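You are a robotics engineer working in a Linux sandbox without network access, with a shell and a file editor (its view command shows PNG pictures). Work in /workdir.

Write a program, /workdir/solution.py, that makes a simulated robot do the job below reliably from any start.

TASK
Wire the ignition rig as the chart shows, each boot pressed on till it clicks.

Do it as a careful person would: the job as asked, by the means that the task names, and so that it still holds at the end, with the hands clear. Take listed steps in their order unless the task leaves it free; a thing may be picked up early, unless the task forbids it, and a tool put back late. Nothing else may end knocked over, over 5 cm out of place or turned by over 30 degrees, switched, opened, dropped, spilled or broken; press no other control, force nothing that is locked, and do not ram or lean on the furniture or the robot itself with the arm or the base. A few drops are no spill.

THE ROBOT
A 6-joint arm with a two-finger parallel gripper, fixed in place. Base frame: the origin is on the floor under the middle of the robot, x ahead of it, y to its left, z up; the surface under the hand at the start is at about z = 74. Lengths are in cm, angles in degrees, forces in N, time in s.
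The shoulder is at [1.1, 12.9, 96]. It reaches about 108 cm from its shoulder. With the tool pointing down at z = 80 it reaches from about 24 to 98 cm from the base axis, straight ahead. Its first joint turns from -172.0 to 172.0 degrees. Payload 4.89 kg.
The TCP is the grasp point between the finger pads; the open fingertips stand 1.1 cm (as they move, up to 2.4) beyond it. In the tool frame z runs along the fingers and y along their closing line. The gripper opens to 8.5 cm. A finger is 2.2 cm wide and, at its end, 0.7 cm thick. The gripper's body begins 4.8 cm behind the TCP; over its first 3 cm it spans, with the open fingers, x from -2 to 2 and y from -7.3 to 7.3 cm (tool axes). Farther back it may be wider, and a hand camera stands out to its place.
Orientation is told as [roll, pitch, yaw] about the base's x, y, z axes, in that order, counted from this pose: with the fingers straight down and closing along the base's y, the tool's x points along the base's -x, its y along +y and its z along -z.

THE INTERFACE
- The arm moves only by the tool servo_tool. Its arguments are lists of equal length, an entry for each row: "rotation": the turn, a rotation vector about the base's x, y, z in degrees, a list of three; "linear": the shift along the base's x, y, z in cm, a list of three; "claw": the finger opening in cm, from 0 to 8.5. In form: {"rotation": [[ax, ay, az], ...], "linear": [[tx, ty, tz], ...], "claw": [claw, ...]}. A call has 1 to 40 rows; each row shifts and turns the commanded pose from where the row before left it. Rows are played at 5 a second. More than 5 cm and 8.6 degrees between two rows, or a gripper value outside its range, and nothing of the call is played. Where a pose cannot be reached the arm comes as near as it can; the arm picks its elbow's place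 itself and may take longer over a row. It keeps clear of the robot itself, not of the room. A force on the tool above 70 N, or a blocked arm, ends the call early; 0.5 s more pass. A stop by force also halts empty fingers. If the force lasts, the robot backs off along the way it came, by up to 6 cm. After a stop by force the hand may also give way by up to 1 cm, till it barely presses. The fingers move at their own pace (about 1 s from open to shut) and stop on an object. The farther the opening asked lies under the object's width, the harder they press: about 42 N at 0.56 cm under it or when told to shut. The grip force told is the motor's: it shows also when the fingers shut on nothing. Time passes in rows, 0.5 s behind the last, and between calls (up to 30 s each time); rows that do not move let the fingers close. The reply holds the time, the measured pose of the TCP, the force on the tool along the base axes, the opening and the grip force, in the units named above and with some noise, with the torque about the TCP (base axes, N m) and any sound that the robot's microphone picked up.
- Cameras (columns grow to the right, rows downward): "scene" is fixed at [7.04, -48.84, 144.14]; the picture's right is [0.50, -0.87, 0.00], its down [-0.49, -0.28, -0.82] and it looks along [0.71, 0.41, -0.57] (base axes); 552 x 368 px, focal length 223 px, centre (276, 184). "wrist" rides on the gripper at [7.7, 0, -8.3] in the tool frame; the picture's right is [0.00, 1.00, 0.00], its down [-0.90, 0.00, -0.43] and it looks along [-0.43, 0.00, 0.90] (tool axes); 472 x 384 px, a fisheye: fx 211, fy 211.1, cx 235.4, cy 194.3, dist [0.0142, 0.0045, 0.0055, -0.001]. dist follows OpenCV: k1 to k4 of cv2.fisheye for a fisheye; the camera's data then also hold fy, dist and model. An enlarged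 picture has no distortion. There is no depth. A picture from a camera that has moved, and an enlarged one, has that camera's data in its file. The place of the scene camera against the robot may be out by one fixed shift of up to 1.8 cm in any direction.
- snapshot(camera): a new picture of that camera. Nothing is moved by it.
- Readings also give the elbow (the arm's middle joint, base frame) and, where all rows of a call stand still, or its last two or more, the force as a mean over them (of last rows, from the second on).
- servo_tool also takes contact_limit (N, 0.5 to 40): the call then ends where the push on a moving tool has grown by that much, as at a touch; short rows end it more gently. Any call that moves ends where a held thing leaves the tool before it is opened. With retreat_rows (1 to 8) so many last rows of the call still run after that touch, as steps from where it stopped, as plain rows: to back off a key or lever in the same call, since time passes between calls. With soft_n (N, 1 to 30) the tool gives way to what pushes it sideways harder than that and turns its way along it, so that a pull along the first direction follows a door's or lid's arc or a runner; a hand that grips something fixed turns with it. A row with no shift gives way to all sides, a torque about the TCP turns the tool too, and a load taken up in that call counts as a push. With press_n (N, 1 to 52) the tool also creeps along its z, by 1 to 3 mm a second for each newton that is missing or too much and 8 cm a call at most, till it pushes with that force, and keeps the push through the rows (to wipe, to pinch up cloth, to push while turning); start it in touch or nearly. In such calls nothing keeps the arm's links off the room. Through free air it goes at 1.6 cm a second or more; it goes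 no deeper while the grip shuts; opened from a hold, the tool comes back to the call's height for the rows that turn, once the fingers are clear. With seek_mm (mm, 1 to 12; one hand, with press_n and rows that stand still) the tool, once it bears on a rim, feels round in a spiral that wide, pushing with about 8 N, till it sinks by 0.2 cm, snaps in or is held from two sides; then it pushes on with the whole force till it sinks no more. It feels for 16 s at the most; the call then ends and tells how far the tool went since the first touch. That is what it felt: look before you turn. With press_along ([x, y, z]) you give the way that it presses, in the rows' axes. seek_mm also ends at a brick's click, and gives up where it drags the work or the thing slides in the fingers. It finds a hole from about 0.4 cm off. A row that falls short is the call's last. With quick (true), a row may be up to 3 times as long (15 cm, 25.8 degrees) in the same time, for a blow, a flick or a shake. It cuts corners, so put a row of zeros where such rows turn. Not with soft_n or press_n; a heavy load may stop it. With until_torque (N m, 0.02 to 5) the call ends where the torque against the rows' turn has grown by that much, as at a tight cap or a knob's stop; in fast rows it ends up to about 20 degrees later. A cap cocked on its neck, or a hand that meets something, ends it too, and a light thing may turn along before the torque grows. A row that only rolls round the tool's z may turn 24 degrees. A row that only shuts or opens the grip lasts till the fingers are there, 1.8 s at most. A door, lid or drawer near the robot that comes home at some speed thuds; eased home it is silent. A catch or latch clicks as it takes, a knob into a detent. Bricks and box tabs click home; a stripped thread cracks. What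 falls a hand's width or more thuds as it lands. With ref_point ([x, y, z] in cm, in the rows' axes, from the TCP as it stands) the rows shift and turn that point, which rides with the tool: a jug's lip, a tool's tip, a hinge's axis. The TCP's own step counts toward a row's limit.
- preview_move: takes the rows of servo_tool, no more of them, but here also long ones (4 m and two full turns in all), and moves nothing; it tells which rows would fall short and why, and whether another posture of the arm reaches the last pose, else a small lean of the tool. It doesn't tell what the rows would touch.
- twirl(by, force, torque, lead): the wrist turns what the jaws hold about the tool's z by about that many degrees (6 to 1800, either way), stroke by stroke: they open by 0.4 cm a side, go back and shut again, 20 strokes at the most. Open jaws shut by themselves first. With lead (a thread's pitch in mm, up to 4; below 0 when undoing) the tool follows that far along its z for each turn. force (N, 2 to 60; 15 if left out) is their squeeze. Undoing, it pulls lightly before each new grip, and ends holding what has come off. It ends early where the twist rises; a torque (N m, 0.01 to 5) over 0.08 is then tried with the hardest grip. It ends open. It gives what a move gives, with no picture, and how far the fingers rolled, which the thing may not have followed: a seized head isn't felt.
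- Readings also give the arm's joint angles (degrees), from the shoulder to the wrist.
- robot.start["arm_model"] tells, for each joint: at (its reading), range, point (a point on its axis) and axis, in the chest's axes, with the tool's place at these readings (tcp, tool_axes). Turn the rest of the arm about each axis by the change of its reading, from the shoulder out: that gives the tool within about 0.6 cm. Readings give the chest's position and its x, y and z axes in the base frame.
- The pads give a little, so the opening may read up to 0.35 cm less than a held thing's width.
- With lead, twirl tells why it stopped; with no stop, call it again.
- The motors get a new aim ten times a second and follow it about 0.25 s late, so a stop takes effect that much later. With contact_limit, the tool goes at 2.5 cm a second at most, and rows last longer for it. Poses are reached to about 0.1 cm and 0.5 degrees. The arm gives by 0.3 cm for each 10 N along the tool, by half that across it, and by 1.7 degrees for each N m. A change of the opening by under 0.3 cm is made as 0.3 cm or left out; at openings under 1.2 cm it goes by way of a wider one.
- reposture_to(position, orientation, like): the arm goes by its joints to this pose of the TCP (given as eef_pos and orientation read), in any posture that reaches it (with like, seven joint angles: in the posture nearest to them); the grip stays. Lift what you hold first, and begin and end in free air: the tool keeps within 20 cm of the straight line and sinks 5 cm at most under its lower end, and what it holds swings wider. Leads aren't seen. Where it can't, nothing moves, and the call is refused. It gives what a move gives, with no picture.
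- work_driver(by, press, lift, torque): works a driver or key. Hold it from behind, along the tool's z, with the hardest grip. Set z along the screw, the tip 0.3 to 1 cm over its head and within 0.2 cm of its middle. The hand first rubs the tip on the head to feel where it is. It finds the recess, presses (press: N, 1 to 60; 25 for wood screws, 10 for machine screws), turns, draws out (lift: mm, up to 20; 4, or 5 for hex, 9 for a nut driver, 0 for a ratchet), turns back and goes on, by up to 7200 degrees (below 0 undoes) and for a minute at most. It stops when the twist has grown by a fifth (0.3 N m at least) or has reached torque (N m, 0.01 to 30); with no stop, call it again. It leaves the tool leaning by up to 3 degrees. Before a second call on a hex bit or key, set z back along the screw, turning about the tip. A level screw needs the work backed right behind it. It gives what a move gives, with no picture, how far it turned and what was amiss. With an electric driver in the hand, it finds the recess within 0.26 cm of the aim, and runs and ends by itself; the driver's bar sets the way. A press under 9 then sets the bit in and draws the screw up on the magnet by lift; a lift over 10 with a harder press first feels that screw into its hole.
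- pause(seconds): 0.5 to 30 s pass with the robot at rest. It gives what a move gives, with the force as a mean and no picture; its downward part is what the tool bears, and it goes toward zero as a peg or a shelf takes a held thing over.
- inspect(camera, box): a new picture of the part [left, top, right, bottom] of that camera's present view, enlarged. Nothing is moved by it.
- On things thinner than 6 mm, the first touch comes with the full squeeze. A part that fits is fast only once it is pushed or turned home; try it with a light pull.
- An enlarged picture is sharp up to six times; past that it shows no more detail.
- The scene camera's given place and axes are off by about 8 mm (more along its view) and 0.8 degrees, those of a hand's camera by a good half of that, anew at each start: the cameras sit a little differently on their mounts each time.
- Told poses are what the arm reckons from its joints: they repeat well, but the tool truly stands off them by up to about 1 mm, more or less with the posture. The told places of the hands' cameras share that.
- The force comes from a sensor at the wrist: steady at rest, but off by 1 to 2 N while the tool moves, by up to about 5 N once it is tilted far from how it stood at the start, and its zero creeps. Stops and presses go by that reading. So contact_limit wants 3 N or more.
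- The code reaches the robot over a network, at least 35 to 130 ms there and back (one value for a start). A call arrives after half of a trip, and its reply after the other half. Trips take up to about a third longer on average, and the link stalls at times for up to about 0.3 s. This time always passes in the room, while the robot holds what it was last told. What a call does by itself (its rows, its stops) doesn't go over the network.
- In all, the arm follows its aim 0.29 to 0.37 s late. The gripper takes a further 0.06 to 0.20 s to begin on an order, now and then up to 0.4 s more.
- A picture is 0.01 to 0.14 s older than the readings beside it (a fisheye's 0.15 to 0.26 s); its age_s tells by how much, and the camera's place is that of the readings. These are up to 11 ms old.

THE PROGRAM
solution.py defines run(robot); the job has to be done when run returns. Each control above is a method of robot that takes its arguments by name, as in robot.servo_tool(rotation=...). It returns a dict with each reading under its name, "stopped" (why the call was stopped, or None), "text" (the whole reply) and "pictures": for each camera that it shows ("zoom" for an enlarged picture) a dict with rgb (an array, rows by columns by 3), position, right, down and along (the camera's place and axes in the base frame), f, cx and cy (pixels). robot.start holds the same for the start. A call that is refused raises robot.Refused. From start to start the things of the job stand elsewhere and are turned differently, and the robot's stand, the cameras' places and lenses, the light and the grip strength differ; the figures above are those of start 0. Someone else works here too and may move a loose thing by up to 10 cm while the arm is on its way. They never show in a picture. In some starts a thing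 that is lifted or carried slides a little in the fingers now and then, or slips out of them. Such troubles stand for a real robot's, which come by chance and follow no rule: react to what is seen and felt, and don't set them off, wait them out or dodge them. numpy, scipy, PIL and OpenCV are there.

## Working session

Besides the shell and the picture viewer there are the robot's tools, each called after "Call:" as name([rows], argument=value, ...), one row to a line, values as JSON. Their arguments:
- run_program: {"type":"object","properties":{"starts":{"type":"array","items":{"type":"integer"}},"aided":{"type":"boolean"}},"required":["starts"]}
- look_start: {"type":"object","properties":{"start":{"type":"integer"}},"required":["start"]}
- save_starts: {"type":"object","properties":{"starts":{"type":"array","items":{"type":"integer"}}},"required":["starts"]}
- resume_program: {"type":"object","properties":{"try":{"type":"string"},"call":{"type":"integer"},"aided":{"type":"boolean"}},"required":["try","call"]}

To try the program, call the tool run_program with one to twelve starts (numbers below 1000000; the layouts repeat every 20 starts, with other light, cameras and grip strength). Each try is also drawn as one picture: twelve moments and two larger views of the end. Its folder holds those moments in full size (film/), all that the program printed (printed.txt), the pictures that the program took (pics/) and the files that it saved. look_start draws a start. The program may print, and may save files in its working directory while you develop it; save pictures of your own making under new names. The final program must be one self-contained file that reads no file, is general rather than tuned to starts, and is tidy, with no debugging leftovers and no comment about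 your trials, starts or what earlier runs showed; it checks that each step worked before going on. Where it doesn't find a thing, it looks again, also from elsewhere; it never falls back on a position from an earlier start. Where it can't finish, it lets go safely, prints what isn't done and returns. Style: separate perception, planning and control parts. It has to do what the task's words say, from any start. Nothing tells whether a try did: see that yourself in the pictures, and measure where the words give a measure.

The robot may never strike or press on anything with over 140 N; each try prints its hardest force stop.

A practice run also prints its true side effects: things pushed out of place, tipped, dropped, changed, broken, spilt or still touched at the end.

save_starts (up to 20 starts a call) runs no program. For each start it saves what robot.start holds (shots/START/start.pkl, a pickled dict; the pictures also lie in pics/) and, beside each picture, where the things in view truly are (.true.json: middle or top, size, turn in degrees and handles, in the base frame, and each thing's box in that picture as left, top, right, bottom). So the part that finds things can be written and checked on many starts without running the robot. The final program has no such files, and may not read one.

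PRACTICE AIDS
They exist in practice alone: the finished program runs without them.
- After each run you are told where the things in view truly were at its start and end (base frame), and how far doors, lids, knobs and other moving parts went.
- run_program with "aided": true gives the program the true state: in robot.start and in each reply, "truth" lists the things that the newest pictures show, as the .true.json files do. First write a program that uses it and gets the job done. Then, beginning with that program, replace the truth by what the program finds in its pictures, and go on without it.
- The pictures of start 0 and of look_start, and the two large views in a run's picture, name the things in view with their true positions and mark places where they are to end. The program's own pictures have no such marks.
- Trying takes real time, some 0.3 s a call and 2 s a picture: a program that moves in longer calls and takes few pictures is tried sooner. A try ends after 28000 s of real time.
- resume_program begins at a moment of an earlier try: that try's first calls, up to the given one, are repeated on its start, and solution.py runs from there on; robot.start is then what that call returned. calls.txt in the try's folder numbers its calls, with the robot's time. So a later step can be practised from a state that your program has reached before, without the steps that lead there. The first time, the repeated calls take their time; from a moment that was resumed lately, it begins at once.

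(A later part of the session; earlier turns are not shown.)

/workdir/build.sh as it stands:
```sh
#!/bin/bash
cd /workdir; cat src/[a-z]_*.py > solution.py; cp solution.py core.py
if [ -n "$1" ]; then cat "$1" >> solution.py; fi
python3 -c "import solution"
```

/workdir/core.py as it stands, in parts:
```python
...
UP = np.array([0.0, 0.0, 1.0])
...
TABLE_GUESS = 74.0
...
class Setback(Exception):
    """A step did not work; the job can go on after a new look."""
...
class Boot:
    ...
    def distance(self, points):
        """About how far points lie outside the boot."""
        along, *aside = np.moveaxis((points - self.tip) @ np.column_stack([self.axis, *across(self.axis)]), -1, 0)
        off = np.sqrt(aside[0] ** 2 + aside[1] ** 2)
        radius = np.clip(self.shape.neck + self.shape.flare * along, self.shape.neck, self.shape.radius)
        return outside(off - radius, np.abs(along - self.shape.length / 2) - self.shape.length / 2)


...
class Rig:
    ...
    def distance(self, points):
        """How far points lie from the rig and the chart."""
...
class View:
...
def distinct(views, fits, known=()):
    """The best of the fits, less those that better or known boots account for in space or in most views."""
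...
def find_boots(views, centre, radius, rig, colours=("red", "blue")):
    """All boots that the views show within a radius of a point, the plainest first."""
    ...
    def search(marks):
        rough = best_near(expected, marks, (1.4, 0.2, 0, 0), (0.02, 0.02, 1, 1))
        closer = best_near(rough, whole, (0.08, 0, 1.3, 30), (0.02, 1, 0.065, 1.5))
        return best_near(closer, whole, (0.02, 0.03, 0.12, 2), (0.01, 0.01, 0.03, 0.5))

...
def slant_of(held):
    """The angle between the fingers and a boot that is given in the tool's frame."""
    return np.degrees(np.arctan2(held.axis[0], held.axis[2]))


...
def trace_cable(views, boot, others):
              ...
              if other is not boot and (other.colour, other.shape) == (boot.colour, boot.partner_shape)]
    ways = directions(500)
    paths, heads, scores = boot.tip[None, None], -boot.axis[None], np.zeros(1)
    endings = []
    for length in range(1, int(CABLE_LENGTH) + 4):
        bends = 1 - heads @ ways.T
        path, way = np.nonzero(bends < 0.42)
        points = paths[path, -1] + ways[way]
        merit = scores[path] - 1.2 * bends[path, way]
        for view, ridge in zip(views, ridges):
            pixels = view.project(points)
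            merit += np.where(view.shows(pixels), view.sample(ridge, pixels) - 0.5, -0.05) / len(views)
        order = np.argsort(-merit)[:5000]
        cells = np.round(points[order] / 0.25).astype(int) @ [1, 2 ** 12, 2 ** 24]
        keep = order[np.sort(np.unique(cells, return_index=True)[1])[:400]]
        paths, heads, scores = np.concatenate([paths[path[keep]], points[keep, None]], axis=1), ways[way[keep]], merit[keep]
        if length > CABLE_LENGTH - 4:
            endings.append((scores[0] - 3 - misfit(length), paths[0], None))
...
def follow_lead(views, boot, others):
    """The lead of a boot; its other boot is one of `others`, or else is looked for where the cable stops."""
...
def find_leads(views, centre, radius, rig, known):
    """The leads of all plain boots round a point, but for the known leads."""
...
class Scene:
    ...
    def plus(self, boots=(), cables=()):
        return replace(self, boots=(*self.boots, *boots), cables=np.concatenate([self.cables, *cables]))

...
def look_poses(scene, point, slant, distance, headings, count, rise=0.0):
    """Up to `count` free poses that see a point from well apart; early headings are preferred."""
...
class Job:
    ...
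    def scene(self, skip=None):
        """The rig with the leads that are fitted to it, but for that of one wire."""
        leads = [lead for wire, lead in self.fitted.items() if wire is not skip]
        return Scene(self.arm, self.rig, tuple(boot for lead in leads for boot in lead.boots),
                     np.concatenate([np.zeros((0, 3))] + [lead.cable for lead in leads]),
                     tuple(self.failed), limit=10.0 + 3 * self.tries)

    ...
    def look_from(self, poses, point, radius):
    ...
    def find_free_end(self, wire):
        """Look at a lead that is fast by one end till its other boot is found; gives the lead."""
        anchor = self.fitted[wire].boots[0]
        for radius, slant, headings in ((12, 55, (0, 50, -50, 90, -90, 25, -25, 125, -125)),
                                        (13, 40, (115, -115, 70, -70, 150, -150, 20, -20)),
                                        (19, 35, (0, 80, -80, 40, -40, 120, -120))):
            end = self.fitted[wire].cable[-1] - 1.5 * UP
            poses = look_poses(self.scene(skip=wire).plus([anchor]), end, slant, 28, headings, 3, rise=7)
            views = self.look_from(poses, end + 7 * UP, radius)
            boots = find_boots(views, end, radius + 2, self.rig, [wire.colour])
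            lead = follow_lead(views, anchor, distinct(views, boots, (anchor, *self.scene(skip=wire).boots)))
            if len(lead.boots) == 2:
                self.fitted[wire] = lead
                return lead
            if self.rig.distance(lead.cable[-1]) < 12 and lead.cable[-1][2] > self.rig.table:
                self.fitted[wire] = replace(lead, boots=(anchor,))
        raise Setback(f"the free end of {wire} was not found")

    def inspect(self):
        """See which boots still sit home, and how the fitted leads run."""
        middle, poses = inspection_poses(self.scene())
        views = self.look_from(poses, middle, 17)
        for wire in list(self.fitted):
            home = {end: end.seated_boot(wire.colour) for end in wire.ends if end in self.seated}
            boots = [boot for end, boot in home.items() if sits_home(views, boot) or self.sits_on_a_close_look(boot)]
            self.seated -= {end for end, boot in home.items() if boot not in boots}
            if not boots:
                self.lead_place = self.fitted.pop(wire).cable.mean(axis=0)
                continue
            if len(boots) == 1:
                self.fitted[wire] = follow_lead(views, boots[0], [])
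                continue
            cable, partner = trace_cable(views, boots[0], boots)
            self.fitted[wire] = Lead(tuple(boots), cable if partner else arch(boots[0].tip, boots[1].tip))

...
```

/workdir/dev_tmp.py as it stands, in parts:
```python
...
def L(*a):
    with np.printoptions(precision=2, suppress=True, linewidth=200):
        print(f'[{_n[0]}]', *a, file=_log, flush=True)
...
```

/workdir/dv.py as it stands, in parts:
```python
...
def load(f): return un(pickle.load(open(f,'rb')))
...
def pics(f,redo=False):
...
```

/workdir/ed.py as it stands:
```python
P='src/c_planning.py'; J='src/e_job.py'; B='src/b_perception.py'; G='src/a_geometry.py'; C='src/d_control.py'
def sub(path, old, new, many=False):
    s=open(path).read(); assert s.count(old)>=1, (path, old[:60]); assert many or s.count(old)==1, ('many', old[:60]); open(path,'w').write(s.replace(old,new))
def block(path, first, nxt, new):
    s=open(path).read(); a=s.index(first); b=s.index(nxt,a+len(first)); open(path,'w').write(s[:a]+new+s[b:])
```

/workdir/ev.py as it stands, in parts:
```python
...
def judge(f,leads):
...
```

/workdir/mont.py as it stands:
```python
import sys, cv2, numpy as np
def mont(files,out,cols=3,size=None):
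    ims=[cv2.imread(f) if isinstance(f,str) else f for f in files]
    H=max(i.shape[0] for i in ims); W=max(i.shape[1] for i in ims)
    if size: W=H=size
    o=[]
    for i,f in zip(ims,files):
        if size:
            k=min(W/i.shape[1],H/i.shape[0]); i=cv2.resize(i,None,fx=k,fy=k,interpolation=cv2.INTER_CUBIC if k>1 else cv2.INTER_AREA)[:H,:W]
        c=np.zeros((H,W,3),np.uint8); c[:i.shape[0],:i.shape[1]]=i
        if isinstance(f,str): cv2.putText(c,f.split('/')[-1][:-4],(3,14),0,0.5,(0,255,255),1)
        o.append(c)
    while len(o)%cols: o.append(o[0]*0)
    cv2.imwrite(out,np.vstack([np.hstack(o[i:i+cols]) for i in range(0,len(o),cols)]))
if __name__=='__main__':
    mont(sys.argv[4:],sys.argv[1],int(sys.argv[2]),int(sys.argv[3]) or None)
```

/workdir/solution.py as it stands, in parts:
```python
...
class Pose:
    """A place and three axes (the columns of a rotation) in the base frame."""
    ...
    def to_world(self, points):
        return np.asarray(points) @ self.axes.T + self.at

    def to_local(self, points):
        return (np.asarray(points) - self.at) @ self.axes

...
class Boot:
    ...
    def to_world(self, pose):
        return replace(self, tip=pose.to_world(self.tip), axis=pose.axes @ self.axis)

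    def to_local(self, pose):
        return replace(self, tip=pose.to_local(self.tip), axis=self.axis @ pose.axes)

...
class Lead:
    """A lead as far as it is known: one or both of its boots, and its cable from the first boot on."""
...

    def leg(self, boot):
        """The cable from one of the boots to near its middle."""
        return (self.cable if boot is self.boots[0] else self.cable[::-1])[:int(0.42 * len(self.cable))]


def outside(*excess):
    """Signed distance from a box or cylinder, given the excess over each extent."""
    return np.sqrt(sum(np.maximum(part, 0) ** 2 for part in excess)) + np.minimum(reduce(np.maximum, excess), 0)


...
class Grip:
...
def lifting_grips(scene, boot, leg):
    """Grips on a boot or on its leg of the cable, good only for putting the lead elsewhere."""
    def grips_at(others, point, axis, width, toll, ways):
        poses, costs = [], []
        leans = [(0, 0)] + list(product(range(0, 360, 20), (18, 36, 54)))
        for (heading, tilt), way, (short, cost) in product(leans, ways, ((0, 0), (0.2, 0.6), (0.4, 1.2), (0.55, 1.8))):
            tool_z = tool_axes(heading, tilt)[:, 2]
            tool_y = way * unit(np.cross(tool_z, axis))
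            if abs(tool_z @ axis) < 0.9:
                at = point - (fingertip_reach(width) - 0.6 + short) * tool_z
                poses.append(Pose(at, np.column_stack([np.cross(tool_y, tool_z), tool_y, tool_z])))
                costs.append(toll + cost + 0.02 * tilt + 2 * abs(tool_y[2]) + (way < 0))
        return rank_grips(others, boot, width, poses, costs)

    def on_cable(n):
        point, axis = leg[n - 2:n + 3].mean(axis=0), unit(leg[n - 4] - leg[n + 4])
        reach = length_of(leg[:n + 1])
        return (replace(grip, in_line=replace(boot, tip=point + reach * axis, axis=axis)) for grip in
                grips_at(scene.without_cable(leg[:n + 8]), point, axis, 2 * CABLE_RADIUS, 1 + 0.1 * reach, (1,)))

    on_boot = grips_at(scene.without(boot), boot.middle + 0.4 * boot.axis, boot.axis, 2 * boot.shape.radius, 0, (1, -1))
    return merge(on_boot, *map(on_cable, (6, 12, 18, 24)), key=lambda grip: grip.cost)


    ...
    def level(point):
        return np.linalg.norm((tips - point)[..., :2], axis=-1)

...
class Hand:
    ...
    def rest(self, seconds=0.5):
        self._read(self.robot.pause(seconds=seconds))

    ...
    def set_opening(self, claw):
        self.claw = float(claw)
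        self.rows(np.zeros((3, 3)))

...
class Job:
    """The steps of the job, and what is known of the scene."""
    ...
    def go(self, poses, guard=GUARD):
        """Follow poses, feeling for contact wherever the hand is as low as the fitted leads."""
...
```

View /workdir/v/a.png

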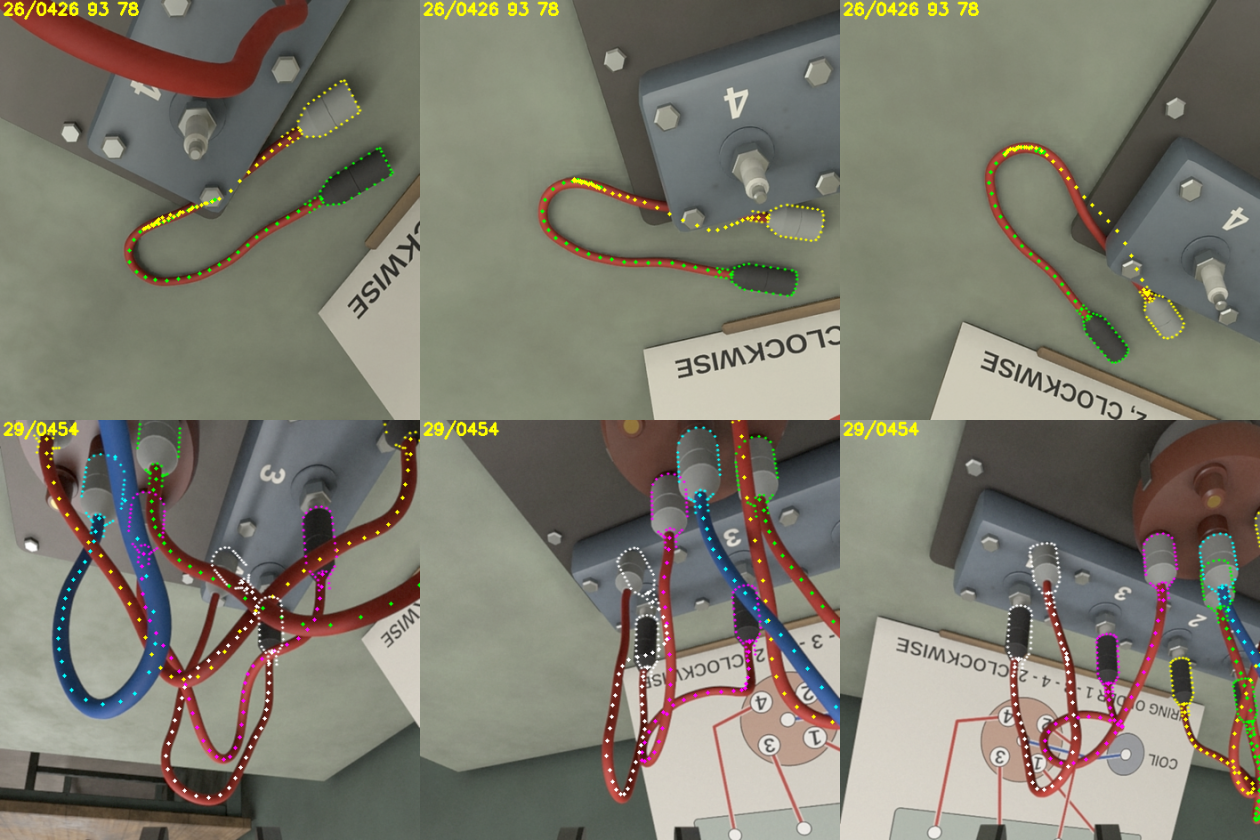

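```bash
cd /workdir && cat > scan.py <<'E'
from dv import *
import os,re
for run in sys.argv[1:]:
    out=[]
    for f in sorted(glob.glob(run+'/boot_in_hand*')):
        v,tool,e,r=load(f); d=np.linalg.norm(r.middle-e.middle); s=slant_of(r)-slant_of(e)
        if d>0.35 or abs(s)>5: out.append(f'slide@{f[-8:-4]} {d:.1f}cm {s:.0f}deg s{r.support:.2f}')
    txt=open(run+'/log.txt').read()
    out+=[l[:90] for l in txt.splitlines() if re.search(r'\] !|pop|thud|stopped in',l) and ' fit_' not in l and 'lay_else' not in l]
    print(run[5:],f"lay{txt.count('> lay_else')} swing{txt.count('< plan_swing [grip')} snap{txt.count('snap')} nopress{txt.count('press False')}",*out,sep=' | ')
E
python3 scan.py runs/027* runs/028*; grep -n "reply" runs/028_start38/log.txt | head -5 | cut -c1-200
```

```text
027_start1 | lay4 swing0 snap10 nopress0 | [64]    reply servo_tool stopped in row 5: it sank and bears again, or is held from two si | [96]    reply servo_tool stopped in row 5: it sank and bears again, or is held from two si | [173]    reply servo_tool stopped in row 5: it sank and bears again, or is held from two s | [206]    reply servo_tool stopped in row 5: it sank and bears again, or is held from two s | [284]    reply servo_tool stopped in row 5: it sank and bears again, or is held from two s | [316]    reply servo_tool stopped in row 5: it sank and bears again, or is held from two s | [395]    reply servo_tool stopped in row 5: it sank and bears again, or is held from two s | [426]    reply servo_tool stopped in row 5: it sank and bears again, or is held from two s | [500]    reply servo_tool stopped in row 5: it sank and bears again, or is held from two s | [529]    reply servo_tool stopped in row 5: it sank and bears again, or is held from two s
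027_start14 | lay1 swing0 snap10 nopress0 | [66]    reply servo_tool stopped in row 5: it sank and bears again, or is held from two si | [98]    reply servo_tool stopped in row 5: it sank and bears again, or is held from two si | [176]    reply servo_tool stopped in row 5: it sank and bears again, or is held from two s | [208]    reply servo_tool stopped in row 5: it sank and bears again, or is held from two s | [261]    reply servo_tool stopped in row 5: it sank and bears again, or is held from two s | [292]    reply servo_tool stopped in row 5: it sank and bears again, or is held from two s | [345]    reply servo_tool stopped in row 5: it sank and bears again, or is held from two s | [376]    reply servo_tool stopped in row 5: it sank and bears again, or is held from two s | [430]    reply servo_tool stopped in row 5: it sank and bears again, or is held from two s | [461]    reply servo_tool stopped in row 5: it sank and bears again, or is held from two s
027_start2 | lay2 swing0 snap10 nopress0 | slide@0335 1.4cm 0deg s0.23 | [65]    reply servo_tool stopped in row 5: it sank and bears again, or is held from two si | [97]    reply servo_tool stopped in row 5: it sank and bears again, or is held from two si | [149]    reply servo_tool stopped in row 5: it sank and bears again, or is held from two s | [180]    reply servo_tool stopped in row 5: it sank and bears again, or is held from two s | [261]    reply servo_tool stopped in row 5: it sank and bears again, or is held from two s | [293]    reply servo_tool stopped in row 5: it sank and bears again, or is held from two s | [383]    reply servo_tool stopped in row 5: it sank and bears again, or is held from two s | [414]    reply servo_tool stopped in row 5: it sank and bears again, or is held from two s | [490]    reply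 servo_tool stopped in row 5: it sank and bears again, or is held from two s | [521]    reply servo_tool stopped in row 5: it sank and bears again, or is held from two s
027_start3 | lay6 swing0 snap10 nopress0 | [67]    reply servo_tool stopped in row 5: it sank and bears again, or is held from two si | [97]    reply servo_tool stopped in row 5: it sank and bears again, or is held from two si | [175]    reply servo_tool stopped in row 5: it sank and bears again, or is held from two s | [207]    reply servo_tool stopped in row 5: it sank and bears again, or is held from two s | [257]    reply servo_tool stopped in row 5: it sank and bears again, or is held from two s | [287]    reply servo_tool stopped in row 5: it sank and bears again, or is held from two s | [391]    reply servo_tool stopped in row 6: the force on the tool changed by as much as wa | [510]    reply servo_tool stopped in row 5: it sank and bears again, or is held from two s | [539]    reply servo_tool stopped in row 5: it sank and bears again, or is held from two s | [593]    reply servo_tool stopped in row 5: it sank and bears again, or is held from two s | [623]    reply servo_tool stopped in row 5: it sank and bears again, or is held from two s
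028_start23 | lay2 swing0 snap10 nopress0 | [65]    reply servo_tool stopped in row 5: it sank and bears again, or is held from two si | [95]    reply servo_tool stopped in row 5: it sank and bears again, or is held from two si | [171]    reply servo_tool stopped in row 5: it sank and bears again, or is held from two s | [201]    reply servo_tool stopped in row 5: it sank and bears again, or is held from two s | [255]    reply servo_tool stopped in row 5: it sank and bears again, or is held from two s | [287]    reply servo_tool stopped in row 5: it sank and bears again, or is held from two s | [358]    reply servo_tool stopped in row 5: it sank and bears again, or is held from two s | [391]    reply servo_tool stopped in row 5: it sank and bears again, or is held from two s | [441]    reply servo_tool stopped in row 5: it sank and bears again, or is held from two s | [470]    reply servo_tool stopped in row 5: it sank and bears again, or is held from two s
028_start26 | lay5 swing0 snap10 nopress0 | [89]    reply servo_tool stopped in row 5: it sank and bears again, or is held from two si | [121]    reply servo_tool stopped in row 5: it sank and bears again, or is held from two s | [175]    reply servo_tool stopped in row 5: it sank and bears again, or is held from two s | [205]    reply servo_tool stopped in row 5: it sank and bears again, or is held from two s | [257]    reply servo_tool stopped in row 5: it sank and bears again, or is held from two s | [288]    reply servo_tool stopped in row 5: it sank and bears again, or is held from two s | [363]    reply servo_tool stopped in row 5: it sank and bears again, or is held from two s | [395]    reply servo_tool stopped in row 5: it sank and bears again, or is held from two s | [434] ! take the lead is not in the fingers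 | [468] ! take the lead is not in the fingers | [538]    reply servo_tool stopped in row 5: it sank and bears again, or is held from two s | [567]    reply servo_tool stopped in row 5: it sank and bears again, or is held from two s
028_start29 | lay2 swing0 snap10 nopress0 | [63]    reply servo_tool stopped in row 5: it sank and bears again, or is held from two si | [95]    reply servo_tool stopped in row 5: it sank and bears again, or is held from two si | [148]    reply servo_tool stopped in row 5: it sank and bears again, or is held from two s | [179]    reply servo_tool stopped in row 5: it sank and bears again, or is held from two s | [229]    reply servo_tool stopped in row 5: it sank and bears again, or is held from two s | [259]    reply servo_tool stopped in row 5: it sank and bears again, or is held from two s | [333]    reply servo_tool stopped in row 5: it sank and bears again, or is held from two s | [363]    reply servo_tool stopped in row 5: it sank and bears again, or is held from two s | [440]    reply servo_tool stopped in row 5: it sank and bears again, or is held from two s | [493]    reply servo_tool stopped in row 5: it sank and bears again, or is held from two s
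028_start30 | lay2 swing0 snap10 nopress0 | [89]    reply servo_tool stopped in row 5: it sank and bears again, or is held from two si | [121]    reply servo_tool stopped in row 5: it sank and bears again, or is held from two s | [174]    reply servo_tool stopped in row 5: it sank and bears again, or is held from two s | [204]    reply servo_tool stopped in row 5: it sank and bears again, or is held from two s | [254]    reply servo_tool stopped in row 5: it sank and bears again, or is held from two s | [285]    reply servo_tool stopped in row 5: it sank and bears again, or is held from two s | [338]    reply servo_tool stopped in row 5: it sank and bears again, or is held from two s | [370]    reply servo_tool stopped in row 5: it sank and bears again, or is held from two s | [445]    reply servo_tool stopped in row 5: it sank and bears again, or is held from two s | [478]    reply servo_tool stopped in row 5: it sank and bears again, or is held from two s
028_start38 | lay1 swing0 snap10 nopress0 | [65]    reply servo_tool stopped in row 5: it sank and bears again, or is held from two si | [95]    reply servo_tool stopped in row 5: it sank and bears again, or is held from two si | [147]    reply servo_tool stopped in row 5: it sank and bears again, or is held from two s | [177]    reply servo_tool stopped in row 5: it sank and bears again, or is held from two s | [250]    reply servo_tool stopped in row 5: it sank and bears again, or is held from two s | [280]    reply servo_tool stopped in row 5: it sank and bears again, or is held from two s | [333]    reply servo_tool stopped in row 5: it sank and bears again, or is held from two s | [364]    reply servo_tool stopped in row 5: it sank and bears again, or is held from two s | [415]    reply servo_tool stopped in row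 5: it sank and bears again, or is held from two s | [445]    reply servo_tool stopped in row 5: it sank and bears again, or is held from two s
028_start39 | lay0 swing0 snap10 nopress0 | [65]    reply servo_tool stopped in row 5: it sank and bears again, or is held from two si | [94]    reply servo_tool stopped in row 5: it sank and bears again, or is held from two si | [144]    reply servo_tool stopped in row 5: it sank and bears again, or is held from two s | [174]    reply servo_tool stopped in row 5: it sank and bears again, or is held from two s | [226]    reply servo_tool stopped in row 5: it sank and bears again, or is held from two s | [257]    reply servo_tool stopped in row 5: it sank and bears again, or is held from two s | [309]    reply servo_tool stopped in row 5: it sank and bears again, or is held from two s | [343]    reply servo_tool stopped in row 5: it sank and bears again, or is held from two s | [395]    reply servo_tool stopped in row 5: it sank and bears again, or is held from two s | [425]    reply servo_tool stopped in row 5: it sank and bears again, or is held from two s
9:[65]    reply servo_tool stopped in row 5: it sank and bears again, or is held from two sides; the commanded pose is now the measured o snap [0.4, 1.2, 3.9]
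18:[95]    reply servo_tool stopped in row 5: it sank and bears again, or is held from two sides; the commanded pose is now the measured o snap [-1.6, -1.4, -1.3]
28:[147]    reply servo_tool stopped in row 5: it sank and bears again, or is held from two sides; the commanded pose is now the measured o snap [-1.4, -2.0, -0.2]
37:[177]    reply servo_tool stopped in row 5: it sank and bears again, or is held from two sides; the commanded pose is now the measured o snap [0.5, 0.4, 0.1]
50:[250]    reply servo_tool stopped in row 5: it sank and bears again, or is held from two sides; the commanded pose is now the measured o snap [0.3, 0.5, 4.4]
```

```bash
cd /workdir && sed -i "s/and ' fit_' not in l/and 'it sank' not in l and ' fit_' not in l/" scan.py && python3 - <<'E'
from ed import *
sub(B,'''        merit = scores[path] - 1.2 * bends[path, way]
''','''        merit = scores[path] - 1.2 * bends[path, way] - 2 * np.maximum(0, TABLE_GUESS - 0.5 - points[:, 2])
''')
block(J,'''        anchor = self.fitted[wire].boots[0]
        for radius, slant''','''    def inspect(self):''','''        anchor, found = self.fitted[wire].boots[0], []
        for radius, slant, headings in ((12, 55, (0, 50, -50, 90, -90, 25, -25, 125, -125)),
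                                        (13, 40, (115, -115, 70, -70, 150, -150, 20, -20)),
                                        (19, 35, (0, 80, -80, 40, -40, 120, -120))):
            end = self.fitted[wire].cable[-1] - 1.5 * UP
            poses = look_poses(self.scene(skip=wire).plus([anchor]), end, slant, 28, headings, 3, rise=7)
            views = self.look_from(poses, end + 7 * UP, radius)
            boots = find_boots(views, end, radius + 2, self.rig, [wire.colour])
            lead = follow_lead(views, anchor, distinct(views, boots, (anchor, *self.scene(skip=wire).boots)))
            if len(lead.boots) == 2:
                found.append(lead)
                self.fitted[wire] = max(found, key=lambda lead: lead.boots[1].support)
                if lead.boots[1].support > 0.7:
                    break
            elif not found and self.rig.distance(lead.cable[-1]) < 12:
                self.fitted[wire] = lead
        if not found:
            raise Setback(f"the free end of {wire} was not found")
        return self.fitted[wire]

''')
E
./build.sh && python3 - <<'E'
from ev import *
for n in (426,459,493):
    f=f'runs/028_start26/find_leads_0{n}.pkl'; d=load(f); ls=find_leads(*d[:4],[l for l in d[4] if isinstance(l,Lead)])
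    print(judge(f,ls)); 
    for l in ls: print(l.cable[::6,2]-74)
E
```

```text
(0, '{rl93 L29} {rs77 L30}')
[0.72 0.52 0.39 0.39 0.22 0.37 0.49 0.48 0.73 1.72 3.71 5.73 7.83]
[ 0.89  2.49  4.46  5.79  5.29  3.88  2.05  0.56  0.28  0.36  0.15  0.04 -0.09]
(0, '{rl97 L29} {rs78 L30}')
[0.73 0.53 0.4  0.39 0.22 0.24 0.43 0.51 0.47 1.91 3.92 6.01 8.18]
[ 0.87  2.48  4.44  5.65  5.51  3.86  2.09  0.76  0.3   0.07  0.22  0.27 -0.09]
(0, '{rl95 L29} {rs80 L30}')
[0.73 0.54 0.41 0.4  0.37 0.4  0.48 0.63 1.08 1.81 3.74 5.73 7.82]
[0.91 2.46 4.52 5.86 5.58 4.09 2.31 0.99 0.44 0.35 0.14 0.19 0.51]
```

```bash
cd /workdir && python3 - <<'E'
from ed import *
block(G,'    def leg(self, boot):','def outside','''    def leg(self, boot):
        """The cable from a boot to near its middle; with no other boot to bear it out, only while it runs level."""
        leg = (self.cable if boot is self.boots[0] else self.cable[::-1])[:int(0.45 * len(self.cable))]
        return leg if len(self.boots) == 2 else leg[np.logical_and.accumulate(np.abs(leg[:, 2] - leg[0, 2]) < 1.2)]


''')
sub(P,'map(on_cable, (6, 12, 18, 24))','map(on_cable, range(6, len(leg) - 4, 6))')
E
cat > dev_fault.py <<'E'

# ---- dev fault injection ----
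_job = [None]; _plan = {}
_ji = Job.__init__
def ji(self, robot):
    _ji(self, robot); _job[0] = self
    _plan['rng'] = np.random.default_rng(int(abs(robot.start['eef_pos'][0]) * 1000))
    _plan['faults'] = dict(enumerate(_plan['rng'].permutation(FAULTS))); L('faults', _plan['faults'])
Job.__init__ = ji
def _due(kind):
    job = _job[0]; n = len(job.seated) // 2
    if _plan['faults'].get(n) == kind:
        del _plan['faults'][n]; L('FAULT', kind); return True
def _drop(job, poses, share):
    job.go(poses[:max(1, int(len(poses) * share))]); hand = job.hand; L('drop at', hand.pose.at, 'rig', job.rig.frame.to_local(hand.pose.at))
    hand.set_opening(3.6); hand.rest(1.0); hand.set_opening(0); raise Setback('the hand met something')
_pf = plan_first_end
def plan_first_end(*a):
    way = _pf(*a)
    if _due('early'): _drop(_job[0], way.poses, 0.1)
    if _due('mid'): _drop(_job[0], way.poses, _plan['rng'].uniform(0.4, 0.75))
    if _due('late'): _drop(_job[0], way.poses, 1.0)
    return way
_ps = plan_second_end
def plan_second_end(*a):
    way = _ps(*a)
    if _due('free'): _drop(_job[0], way.poses, _plan['rng'].uniform(0.5, 1.0))
    return way
_fl = find_leads
def find_leads(*a):
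    leads = _fl(*a)
    if leads and _due('moved'):
        move = Pose(np.r_[_plan['rng'].uniform(-4, 4, 2), 0], np.eye(3))
        leads = [Lead(tuple(b.to_world(move) for b in l.boots), move.to_world(l.cable)) for l in leads]
    return leads
E
cat > faultbuild.sh <<'E'
#!/bin/bash
cd /workdir; (cat dev_log.py; echo "FAULTS = '$1'.split()"; cat dev_fault.py) > dev_tmp.py; ./build.sh dev_tmp.py; sed -i 's/TRIES_PER_WIRE = 7/TRIES_PER_WIRE = 4/' solution.py
E
chmod +x faultbuild.sh; ./faultbuild.sh "early mid late free moved"
```

```text
(no output)
```

Call:
run_program(starts=[31,32,33], aided=true)

```text
start 31: the program ran to its end; ended at 2016 s after 774 calls; force stops 0; side effects: none; picture: runs/029_start31/film.png
truly, at the start (base frame, cm): blue coil lead middle [55.4, 2.4, 74.4]; short tower boot middle [56.1, -6.7, 74.9], turned -61.0 degrees; short tower boot middle [60.2, -5.3, 74.9], turned -91.0 degrees; red plug lead middle [74.9, 11.6, 74.4]; short tower boot middle [71.6, 2.9, 74.9], turned -92.0 degrees; long plug boot middle [76.0, 2.8, 74.8], turned -98.0 degrees; red plug lead middle [84.3, 11.6, 74.4]; short tower boot middle [83.1, 2.3, 74.9], turned -79.0 degrees; long plug boot middle [87.4, 3.2, 74.8], turned -85.0 degrees; red plug lead middle [71.9, -56.9, 74.4]; short tower boot middle [70.9, -47.7, 74.9], turned -93.0 degrees; long plug boot middle [75.2, -48.7, 74.8], turned -46.0 degrees; red plug lead middle [81.4, -49.0, 74.4]; short tower boot middle [83.4, -39.9, 74.9], turned -111.0 degrees; long plug boot middle [87.2, -42.2, 74.8], turned -65.0 degrees
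truly, at the end (base frame, cm): blue coil lead middle [72.1, -17.0, 92.8]; short tower boot middle [71.0, -9.5, 85.2], turned 151.0 degrees; short tower boot middle [71.7, -23.5, 83.8], turned 169.0 degrees; red plug lead middle [79.0, -15.5, 91.0]; short tower boot middle [74.1, -21.1, 82.6], turned 13.0 degrees; long plug boot middle [83.6, -8.7, 83.3], turned -102.0 degrees; red plug lead middle [76.1, -28.8, 90.8]; short tower boot middle [69.4, -25.9, 82.6], turned -8.0 degrees; long plug boot middle [83.6, -31.4, 83.3], turned 29.0 degrees; red plug lead middle [97.3, -2.8, 78.9]; short tower boot middle [90.2, -4.6, 75.3], turned -2.0 degrees; long plug boot middle [90.5, -7.0, 75.6], turned -1.0 degrees; red plug lead middle [78.1, -27.0, 90.5]; short tower boot middle [74.0, -25.8, 82.6], turned -92.0 degrees; long plug boot middle [83.7, -23.9, 83.3], turned 91.0 degrees
Trying again: the hand met something.
Trying again: the hand met something.
Trying again: there is no room to lay a lead down.
Trying again: the hand met something.
Trying again: there is no room to lay a lead down.
Trying again: the hand met something.
Trying again: the hand met something.
Not done: the red lead from the plug 2 to the front left tower.
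calls 774 cpu 316

start 32: the program ran to its end; ended at 1958 s after 774 calls; force stops 0; side effects: none; picture: runs/029_start32/film.png
truly, at the start (base frame, cm): blue coil lead middle [60.2, 22.5, 74.4]; short tower boot middle [54.4, 15.4, 74.9], turned -105.0 degrees; short tower boot middle [58.4, 13.6, 74.9], turned -134.0 degrees; red plug lead middle [70.2, 26.6, 74.4]; short tower boot middle [70.9, 17.3, 74.9], turned -67.0 degrees; long plug boot middle [75.0, 19.1, 74.8], turned -73.0 degrees; red plug lead middle [85.2, 21.1, 74.4]; short tower boot middle [85.5, 11.7, 74.9], turned -69.0 degrees; long plug boot middle [89.6, 13.4, 74.8], turned -75.0 degrees; red plug lead middle [51.2, -40.6, 74.4]; short tower boot middle [53.0, -31.6, 74.9], turned -110.0 degrees; long plug boot middle [56.8, -33.8, 74.8], turned -64.0 degrees; red plug lead middle [70.9, -39.1, 74.4]; short tower boot middle [70.7, -29.9, 74.9], turned -97.0 degrees; long plug boot middle [74.9, -31.2, 74.8], turned -51.0 degrees
truly, at the end (base frame, cm): blue coil lead middle [67.3, -7.0, 92.8]; short tower boot middle [66.0, 0.5, 85.2], turned 118.0 degrees; short tower boot middle [66.7, -13.5, 83.8], turned -173.0 degrees; red plug lead middle [73.7, -14.7, 91.7]; short tower boot middle [69.1, -15.9, 82.6], turned -70.0 degrees; long plug boot middle [78.7, -13.8, 83.3], turned -76.0 degrees; red plug lead middle [71.5, -18.0, 91.1]; short tower boot middle [64.4, -15.8, 82.6], turned -108.0 degrees; long plug boot middle [78.7, -21.4, 83.3], turned -91.0 degrees; red plug lead middle [74.0, -4.9, 91.0]; short tower boot middle [69.1, -11.1, 82.6], turned 29.0 degrees; long plug boot middle [78.7, 1.4, 83.3], turned -104.0 degrees; red plug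 lead middle [71.5, -9.2, 90.8]; short tower boot middle [64.4, -11.1, 82.6], turned -26.0 degrees; long plug boot middle [78.7, -6.3, 83.3], turned 89.0 degrees
Trying again: the hand met something.
Trying again: the hand met something.
Trying again: the hand met something.
Trying again: the boot has moved.
Trying again: the hand met something.
Trying again: the hand met something.
calls 774 cpu 599

start 33: the program ran to its end; ended at 1865 s after 699 calls; force stops 0; side effects: none; picture: runs/029_start33/film.png
truly, at the start (base frame, cm): blue coil lead middle [50.1, 33.1, 74.4]; short tower boot middle [46.3, 24.8, 74.9], turned -91.0 degrees; short tower boot middle [50.6, 24.0, 74.9], turned -120.0 degrees; red plug lead middle [66.0, 32.8, 74.4]; short tower boot middle [61.1, 24.8, 74.9], turned -103.0 degrees; long plug boot middle [65.5, 23.9, 74.8], turned -108.0 degrees; red plug lead middle [84.6, 32.3, 74.4]; short tower boot middle [82.4, 23.2, 74.9], turned -85.0 degrees; long plug boot middle [86.8, 23.7, 74.8], turned -91.0 degrees; red plug lead middle [49.9, -29.7, 74.4]; short tower boot middle [46.8, -20.9, 74.9], turned -79.0 degrees; long plug boot middle [51.3, -20.9, 74.8], turned -33.0 degrees; red plug lead middle [72.6, -33.8, 74.4]; short tower boot middle [71.2, -24.6, 74.9], turned -90.0 degrees; long plug boot middle [75.5, -25.4, 74.8], turned -43.0 degrees
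truly, at the end (base frame, cm): blue coil lead middle [61.9, 2.9, 92.7]; short tower boot middle [61.0, 10.5, 85.2], turned 120.0 degrees; short tower boot middle [61.7, -3.5, 83.8], turned 144.0 degrees; red plug lead middle [68.6, 4.9, 91.0]; short tower boot middle [64.1, -1.1, 82.6], turned -15.0 degrees; long plug boot middle [73.7, 11.3, 83.3], turned -122.0 degrees; red plug lead middle [66.1, -9.1, 90.7]; short tower boot middle [59.3, -5.8, 82.6], turned -122.0 degrees; long plug boot middle [73.7, -11.4, 83.3], turned 106.0 degrees; red plug lead middle [66.3, 1.1, 90.8]; short tower boot middle [59.4, -1.2, 82.6], turned -32.0 degrees; long plug boot middle [73.7, 3.7, 83.3], turned 89.0 degrees; red plug lead middle [69.1, -6.8, 89.6]; short tower boot middle [64.1, -5.8, 82.6], turned -68.0 degrees; long plug boot middle [73.7, -3.8, 83.3], turned 61.0 degrees
Trying again: the hand met something.
Trying again: the hand met something.
Trying again: the hand met something.
Trying again: the boot has moved.
Trying again: the hand met something.
calls 699 cpu 556
```

```bash
cd /workdir; cat lg.sh; ./lg.sh runs/029_start31 150 | grep -vE "hand <|_end way|press True" | sed -n '/fit_first_end plug 2/,/fit_first_end coil/p' | head -70
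```

```text
#!/bin/bash
grep -v -e "pressed" -e "! fit_" -e "it sank and bears.* snap" -e "< calibrate" $1/log.txt | sed -e 's/np.float64//g; s/  */ /g; s/\[ /[/g; s/ \]/]/g; s/boot_in_hand/hand/; s/plan_//' | cut -c1-${2:-200}
[151] > fit_first_end plug 2
[160] < find_leads []
[175] < find_leads [{<rl [75.27 -48.73 74.71] [0.12 0.99 -0.03] s0.93> <rs [71. -47.71 74.79] [0.14 0.99 -0.04] s0.72> L30}]
[175] > lay_elsewhere grip 0.5 op3.4 sl88 P([71.1 -47.3 76.6] h-98) <rs [-0.4 -0. 1.79] [1. -0. 0.04] s0.72> 2.16
[175] > take grip 0.5 op3.4 sl88 P([71.1 -47.3 76.6] h-98) <rs [-0.4 -0. 1.79] [1. -0. 0.04] s0.72>
[198] < find_leads [{<rl [48.1 -56.12 74.66] [0.9 -0.44 -0.] s0.96> <rs [49.54 -44.61 74.78] [0.98 0.2 -0.03] s0.89> L29}]
[198] > take grip 1.6 op3.2 sl36 P([46.9 -55.6 76.4] h154) <rl [-0.66 0. 2.09] [0.59 -0. 0.81] s0.96>
[211] FAULT late
[213] drop at [83.43 -17.92 88.5] rig [11.62 5.6 14.59]
[216] > recover
[232] inspect seated 2 ['2:30/22']
[232] > fit_first_end plug 2
[241] < find_leads [{<rl [89.49 -12.73 78.55] [-0.91 -0.4 -0.06] s0.87> L30}, {<rs [90.21 -15.24 75.57] [-0.81 -0.22 -0.54] s0.79> L29}]
[241] > lay_elsewhere grip 1.5 op3.2 sl85 P([89.4 -13.4 80.2] h25) <rl [-0.4 0. 1.78] [1. -0. 0.09] s0.87> -1.74
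[241] > take grip 1.5 op3.2 sl85 P([89.4 -13.4 80.2] h25) <rl [-0.4 0. 1.78] [1. -0. 0.09] s0.87>
[252] ! lay_elsewhere there is no room to lay a lead down
[252] > recover
[270] inspect seated 2 ['2:30/22']
[270] > fit_first_end plug 2
[279] < find_leads [{<rl [90.82 -11.6 74.73] [-0.42 -0.91 -0.] s0.91> L29}, {<rs [94.11 -14.18 74.94] [-0.34 -0.92 -0.18] s0.77> L29}]
[279] > lay_elsewhere grip 3.7 op3.4 sl115 P([93.7 -15.9 76.8] h71) <rs [-0.36 0. 2.53] [0.9 0. -0.43] s0.77> -2.38
[279] > take grip 3.7 op3.4 sl115 P([93.7 -15.9 76.8] h71) <rs [-0.36 0. 2.53] [0.9 0. -0.43] s0.77>
[293] reply servo_tool stopped in row 8: the force on the tool changed by as much as was asked; the commanded pose now lies on the ro None [-0.1, 1.1,
[293] ! lay_elsewhere the hand met something
[293] > recover
[312] > sits_on_a_close_look <rl [83.83 -8.62 83.1] [-0. -0. -1.] s1.00>
[324] < sits_on_a_close_look True
[324] inspect seated 2 ['2:30/22']
[324] > fit_first_end plug 2
[333] < find_leads [{<rl [90.55 -7.07 74.77] [-0.79 -0.61 -0.05] s0.85> L29}, {<rs [94.3 -13.91 75.26] [-0.45 -0.83 -0.34] s0.79> L29}]
[333] > lay_elsewhere grip 3.4 op2.1 sl68 P([94.2 -3.8 77.1] h32) <rl [4.15 0. 3.71] [0.93 0. 0.38] s0.85> 2.87
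[333] > take grip 3.4 op2.1 sl68 P([94.2 -3.8 77.1] h32) <rl [4.15 0. 3.71] [0.93 0. 0.38] s0.85>
[344] ! lay_elsewhere there is no room to lay a lead down
[344] > recover
[362] inspect seated 2 ['2:30/22']
[362] > fit_first_end coil
```

```bash
cd /workdir && for s in 32 33; do echo == $s; grep -E "FAULT|drop at|\] ! |> lay_else|> take|reply|< plan_swing" runs/029_start$s/log.txt | grep -vE "it sank|! fit_|! lay_else" | cut -c1-115 | sed 's/reply servo_tool//'; done
```

```text
== 32
[44] > take grip 1.5 op3.2 sl36 P([ 56.2 -35.   76.5] h-114) <rl [-0.66  0.    2.09] [0.59 0.   0.81] s0.96>
[77] > take grip 0.8 op3.4 sl37 P([74.1  3.7 81.2] h-69) <rs [-0.18  0.    1.88] [0.6 0.  0.8] s0.78>
[86] FAULT free
[87] drop at [ 68.   -10.51  87.41] rig [ 1.41  2.91 13.42]
[115] > take grip 1.8 op2.7 sl30 P([74.7  2.9 81.4] h-88) <rs [-0.24  0.    1.8 ] [0.5  0.   0.87] s0.86>
[173] > take grip 1.0 op3.2 sl36 P([74.5 20.4 76.4] h108) <rl [-0.52 -0.    1.99] [ 0.59 -0.    0.81] s0.92>
[186] FAULT late
[188] drop at [79.03 -7.53 88.42] rig [12.44  5.9  14.43]
[231] > take grip 1.2 op3.2 sl36 P([ 74.5 -32.4  76.4] h-101) <rl [-0.52  0.    1.99] [ 0.59 -0.    0.81] s0.89>
[233]     None thud [-0.1, 0.9, -3.0]
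[265] > take grip 1.1 op3.4 sl37 P([82.8 -7.6 81.2] h101) <rs [-0.18 -0.    1.88] [ 0.6 -0.   0.8] s0.90>
[315] > take grip 0.8 op3.4 sl36 P([54.8 16.7 76.5] h65) <bs [-0.46  0.    2.07] [0.59 0.   0.81] s0.93>
[326] FAULT mid
[327] drop at [ 65.04   2.04 107.  ] rig [-1.55 15.46 33.01]
[328]     None thud [0.3, 0.4, -0.9]
[353] > take grip 0.7 op3.4 sl36 P([56.4 -1.6 76.5] h110) <bs [-0.46  0.    2.07] [0.59 0.   0.81] s0.79>
[388] > take grip 0.4 op3.4 sl37 P([60.4 -2.7 81.9] h20) <bs [-0.18 -0.    1.88] [ 0.6 -0.   0.8] s0.92>
[437] FAULT moved
[437] > lay_elsewhere grip 2.3 op2.1 sl97 P([ 67.7 -39.3  76.5] h-77) <rs [3.93 0.   1.34] [ 0.99  0.   -0.12] s0.7
[437] > take grip 2.3 op2.1 sl97 P([ 67.7 -39.3  76.5] h-77) <rs [3.93 0.   1.34] [ 0.99  0.   -0.12] s0.77>
[443] ! take the boot has moved
[468] > lay_elsewhere grip 2.1 op2.1 sl96 P([ 60.4 -36.8  76.6] h-90) <rl [4.44 0.   1.36] [ 0.99  0.   -0.1 ] s0.9
[468] > take grip 2.1 op2.1 sl96 P([ 60.4 -36.8  76.6] h-90) <rl [4.44 0.   1.36] [ 0.99  0.   -0.1 ] s0.91>
[493] > lay_elsewhere grip 2.1 op2.1 sl97 P([ 45.8 -35.9  76.6] h-75) <rs [ 3.95 -0.    1.3 ] [ 0.99 -0.   -0.13] s
[493] > take grip 2.1 op2.1 sl97 P([ 45.8 -35.9  76.6] h-75) <rs [ 3.95 -0.    1.3 ] [ 0.99 -0.   -0.13] s0.78>
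[502]     stopped in row 9: the force on the tool changed by as much as was asked; the commanded po
[527] > lay_elsewhere grip 2.3 op2.1 sl98 P([ 42.6 -37.6  76.5] h-88) <rl [4.42 0.   1.17] [ 0.99  0.   -0.15] s0.7
[527] > take grip 2.3 op2.1 sl98 P([ 42.6 -37.6  76.5] h-88) <rl [4.42 0.   1.17] [ 0.99  0.   -0.15] s0.79>
[550] > take grip 1.1 op3.2 sl36 P([ 42.4 -33.5  76.4] h-86) <rl [-0.52  0.    1.99] [0.59 0.   0.81] s0.78>
[594] > take grip 1.5 op3.4 sl37 P([ 74.6 -15.8  81.4] h99) <rs [-0.18  0.    1.88] [0.6 0.  0.8] s0.85>
[641] > take grip 1.1 op3.2 sl36 P([89.1 14.7 76.4] h105) <rl [-0.52  0.    1.99] [0.59 0.   0.81] s0.88>
[655] FAULT early
[656] drop at [ 84.75   7.42 106.99] rig [18.16 20.85 33.  ]
[657]     None thud, thud [-1.3, 0.1, -3.2]
[682] > lay_elsewhere grip 5.0 op2.1 sl97 P([76.4 13.1 76.9] h173) <rl [4.43 0.   1.86] [ 0.99  0.   -0.11] s0.92> 
[682] > take grip 5.0 op2.1 sl97 P([76.4 13.1 76.9] h173) <rl [4.43 0.   1.86] [ 0.99  0.   -0.11] s0.92>
[707] > take grip 1.0 op3.2 sl36 P([59.7 24.8 76.4] h57) <rl [-0.52 -0.    1.99] [ 0.59 -0.    0.81] s0.90>
[741] > take grip 0.5 op3.4 sl37 P([ 72.9 -21.2  81.1] h29) <rs [-0.18  0.    1.88] [0.6 0.  0.8] s0.78>
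== 33
[44] > take grip 1.0 op3.2 sl36 P([65.9 25.  76.3] h72) <rl [-0.52  0.    1.99] [ 0.59 -0.    0.81] s0.81>
[58] FAULT mid
[59] drop at [ 74.57   9.87 101.34] rig [12.83 13.45 27.44]
[60]     None thud, thud [1.4, 2.1, 0.3]
[74] > take grip 1.0 op3.2 sl36 P([70.2 14.9 81.7] h-164) <rl [-0.52  0.    1.99] [0.59 0.   0.81] s0.93>
[107] > take grip 0.7 op3.4 sl37 P([69.8 14.1 81.5] h-59) <rs [-0.18  0.    1.88] [ 0.6 -0.   0.8] s0.87>
[153] > take grip 1.1 op3.2 sl36 P([ 51.4 -22.3  76.3] h-83) <rl [-0.52 -0.    1.99] [ 0.59 -0.    0.81] s0.82>
[165] FAULT early
[166] drop at [ 54.52 -19.27 106.89] rig [ -7.21 -15.7   32.99]
[167]     None thud, thud [-0.6, -3.1, -0.9]
[192] > take grip 1.2 op3.2 sl36 P([ 54.9 -26.2  76.3] h-120) <rl [-0.52  0.    1.99] [0.59 0.   0.81] s1.00>
[226] > take grip 0.7 op3.4 sl37 P([78.7  2.1 81. ] h121) <rs [-0.18  0.    1.88] [0.6 0.  0.8] s0.94>
[276] > take grip 0.8 op3.4 sl36 P([46.6 26.1 76.4] h79) <bs [-0.46  0.    2.07] [0.59 0.   0.81] s0.80>
[310] > take grip 0.4 op3.4 sl37 P([55.8  7.  82.1] h20) <bs [-0.18 -0.    1.88] [ 0.6 -0.   0.8] s0.98>
[321] FAULT free
[322] drop at [60.96 -4.78 88.57] rig [-0.78 -1.21 14.67]
[350] > take grip 1.6 op3.4 sl50 P([58.6 -3.2 86. ] h83) <bs [-0.05  0.    1.92] [0.77 0.   0.64] s0.89>
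[409] FAULT moved
[409] > take grip 1.8 op3.2 sl42 P([ 73.8 -26.2  76.5] h-94) <rl [-0.45  0.    2.06] [ 0.67 -0.    0.74] s0.92>
[416] ! take the boot has moved
[442] > take grip 1.2 op3.2 sl31 P([ 75.5 -26.8  76.2] h-94) <rl [-0.57  0.    1.9 ] [ 0.52 -0.    0.86] s0.92>
[476] > take grip 1.5 op3.4 sl37 P([78.3 -4.8 81.4] h-129) <rs [-0.18  0.    1.88] [ 0.6 -0.   0.8] s0.92>
[524] > lay_elsewhere grip 1.0 op3.4 sl89 P([82.4 22.8 76.6] h90) <rs [-0.4  0.   1.8] [1.   0.   0.02] s0.81> -2.3
[524] > take grip 1.0 op3.4 sl89 P([82.4 22.8 76.6] h90) <rs [-0.4  0.   1.8] [1.   0.   0.02] s0.81>
[548] > take grip 1.0 op3.2 sl36 P([66.6 46.5 76.3] h-179) <rl [-0.52  0.    1.99] [ 0.59 -0.    0.81] s1.00>
[560] FAULT late
[562] drop at [ 73.73 -12.93  88.41] rig [12.   -9.35 14.51]
[607] > lay_elsewhere grip 2.1 op2.1 sl89 P([71.  49.5 76.5] h174) <rs [3.96 0.   1.86] [1.   0.   0.01] s0.86> 2.1
[607] > take grip 2.1 op2.1 sl89 P([71.  49.5 76.5] h174) <rs [3.96 0.   1.86] [1.   0.   0.01] s0.86>
[630] > take grip 0.8 op3.2 sl36 P([44.5 26.  76.3] h117) <rl [-0.52  0.    1.99] [0.59 0.   0.81] s0.96>
[663] > take grip 0.9 op3.4 sl37 P([ 78.6 -10.3  81.2] h-121) <rs [-0.18  0.    1.88] [0.6 0.  0.8] s0.85>
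```

```bash
cd /workdir && ls runs/029_start32/find_leads* | tr '\n' ' '; python3 - <<'E'
from dv import *
import re
fs=[f for f in sorted(glob.glob('runs/029_start32/find_leads*')) if 190<int(f[-8:-4])<240]+[f for f in sorted(glob.glob('runs/029_start32/find_leads*')) if 460<int(f[-8:-4])<560]
fs+=[f for f in sorted(glob.glob('runs/029_start33/find_leads*')) if 562<int(f[-8:-4])<620]
fs+=[f'runs/029_start31/find_leads_0{n}.pkl' for n in (241,279,333)]
mont([pics(f)[0] for f in fs],'v/a.png',4,320)
E
sed -n '/\[493\] > take/,/\[527\]/p' runs/029_start32/log.txt | cut -c1-260
```

```text
runs/029_start32/find_leads_0044.pkl runs/029_start32/find_leads_0158.pkl runs/029_start32/find_leads_0173.pkl runs/029_start32/find_leads_0216.pkl runs/029_start32/find_leads_0231.pkl runs/029_start32/find_leads_0315.pkl runs/029_start32/find_leads_0353.pkl runs/029_start32/find_leads_0437.pkl runs/029_start32/find_leads_0468.pkl runs/029_start32/find_leads_0493.pkl runs/029_start32/find_leads_0527.pkl runs/029_start32/find_leads_0550.pkl runs/029_start32/find_leads_0641.pkl runs/029_start32/find_leads_0682.pkl runs/029_start32/find_leads_0707.pkl [493] > take grip 2.1 op2.1 sl97 P([ 45.8 -35.9  76.6] h-75) <rs [ 3.95 -0.    1.3 ] [ 0.99 -0.   -0.13] s0.78>
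[502]    reply servo_tool stopped in row 9: the force on the tool changed by as much as was asked; the commanded pose now lies on the ro None [-1.4, 0.8, 1.4]
[502] ! lay_elsewhere the hand met something
[502] ! fit_first_end the hand met something
[502] > recover
[518] inspect seated 6 ['2:29/22', '2:29/22', '2:31/25']
[518] > fit_first_end plug 3
[527] < find_leads [{<rl [ 42.33 -33.15  74.74] [-0.07  1.   -0.03] s0.79> <rs [ 44.74 -32.04  74.86] [-0.26  0.97 -0.04] s0.76> L30}]
```

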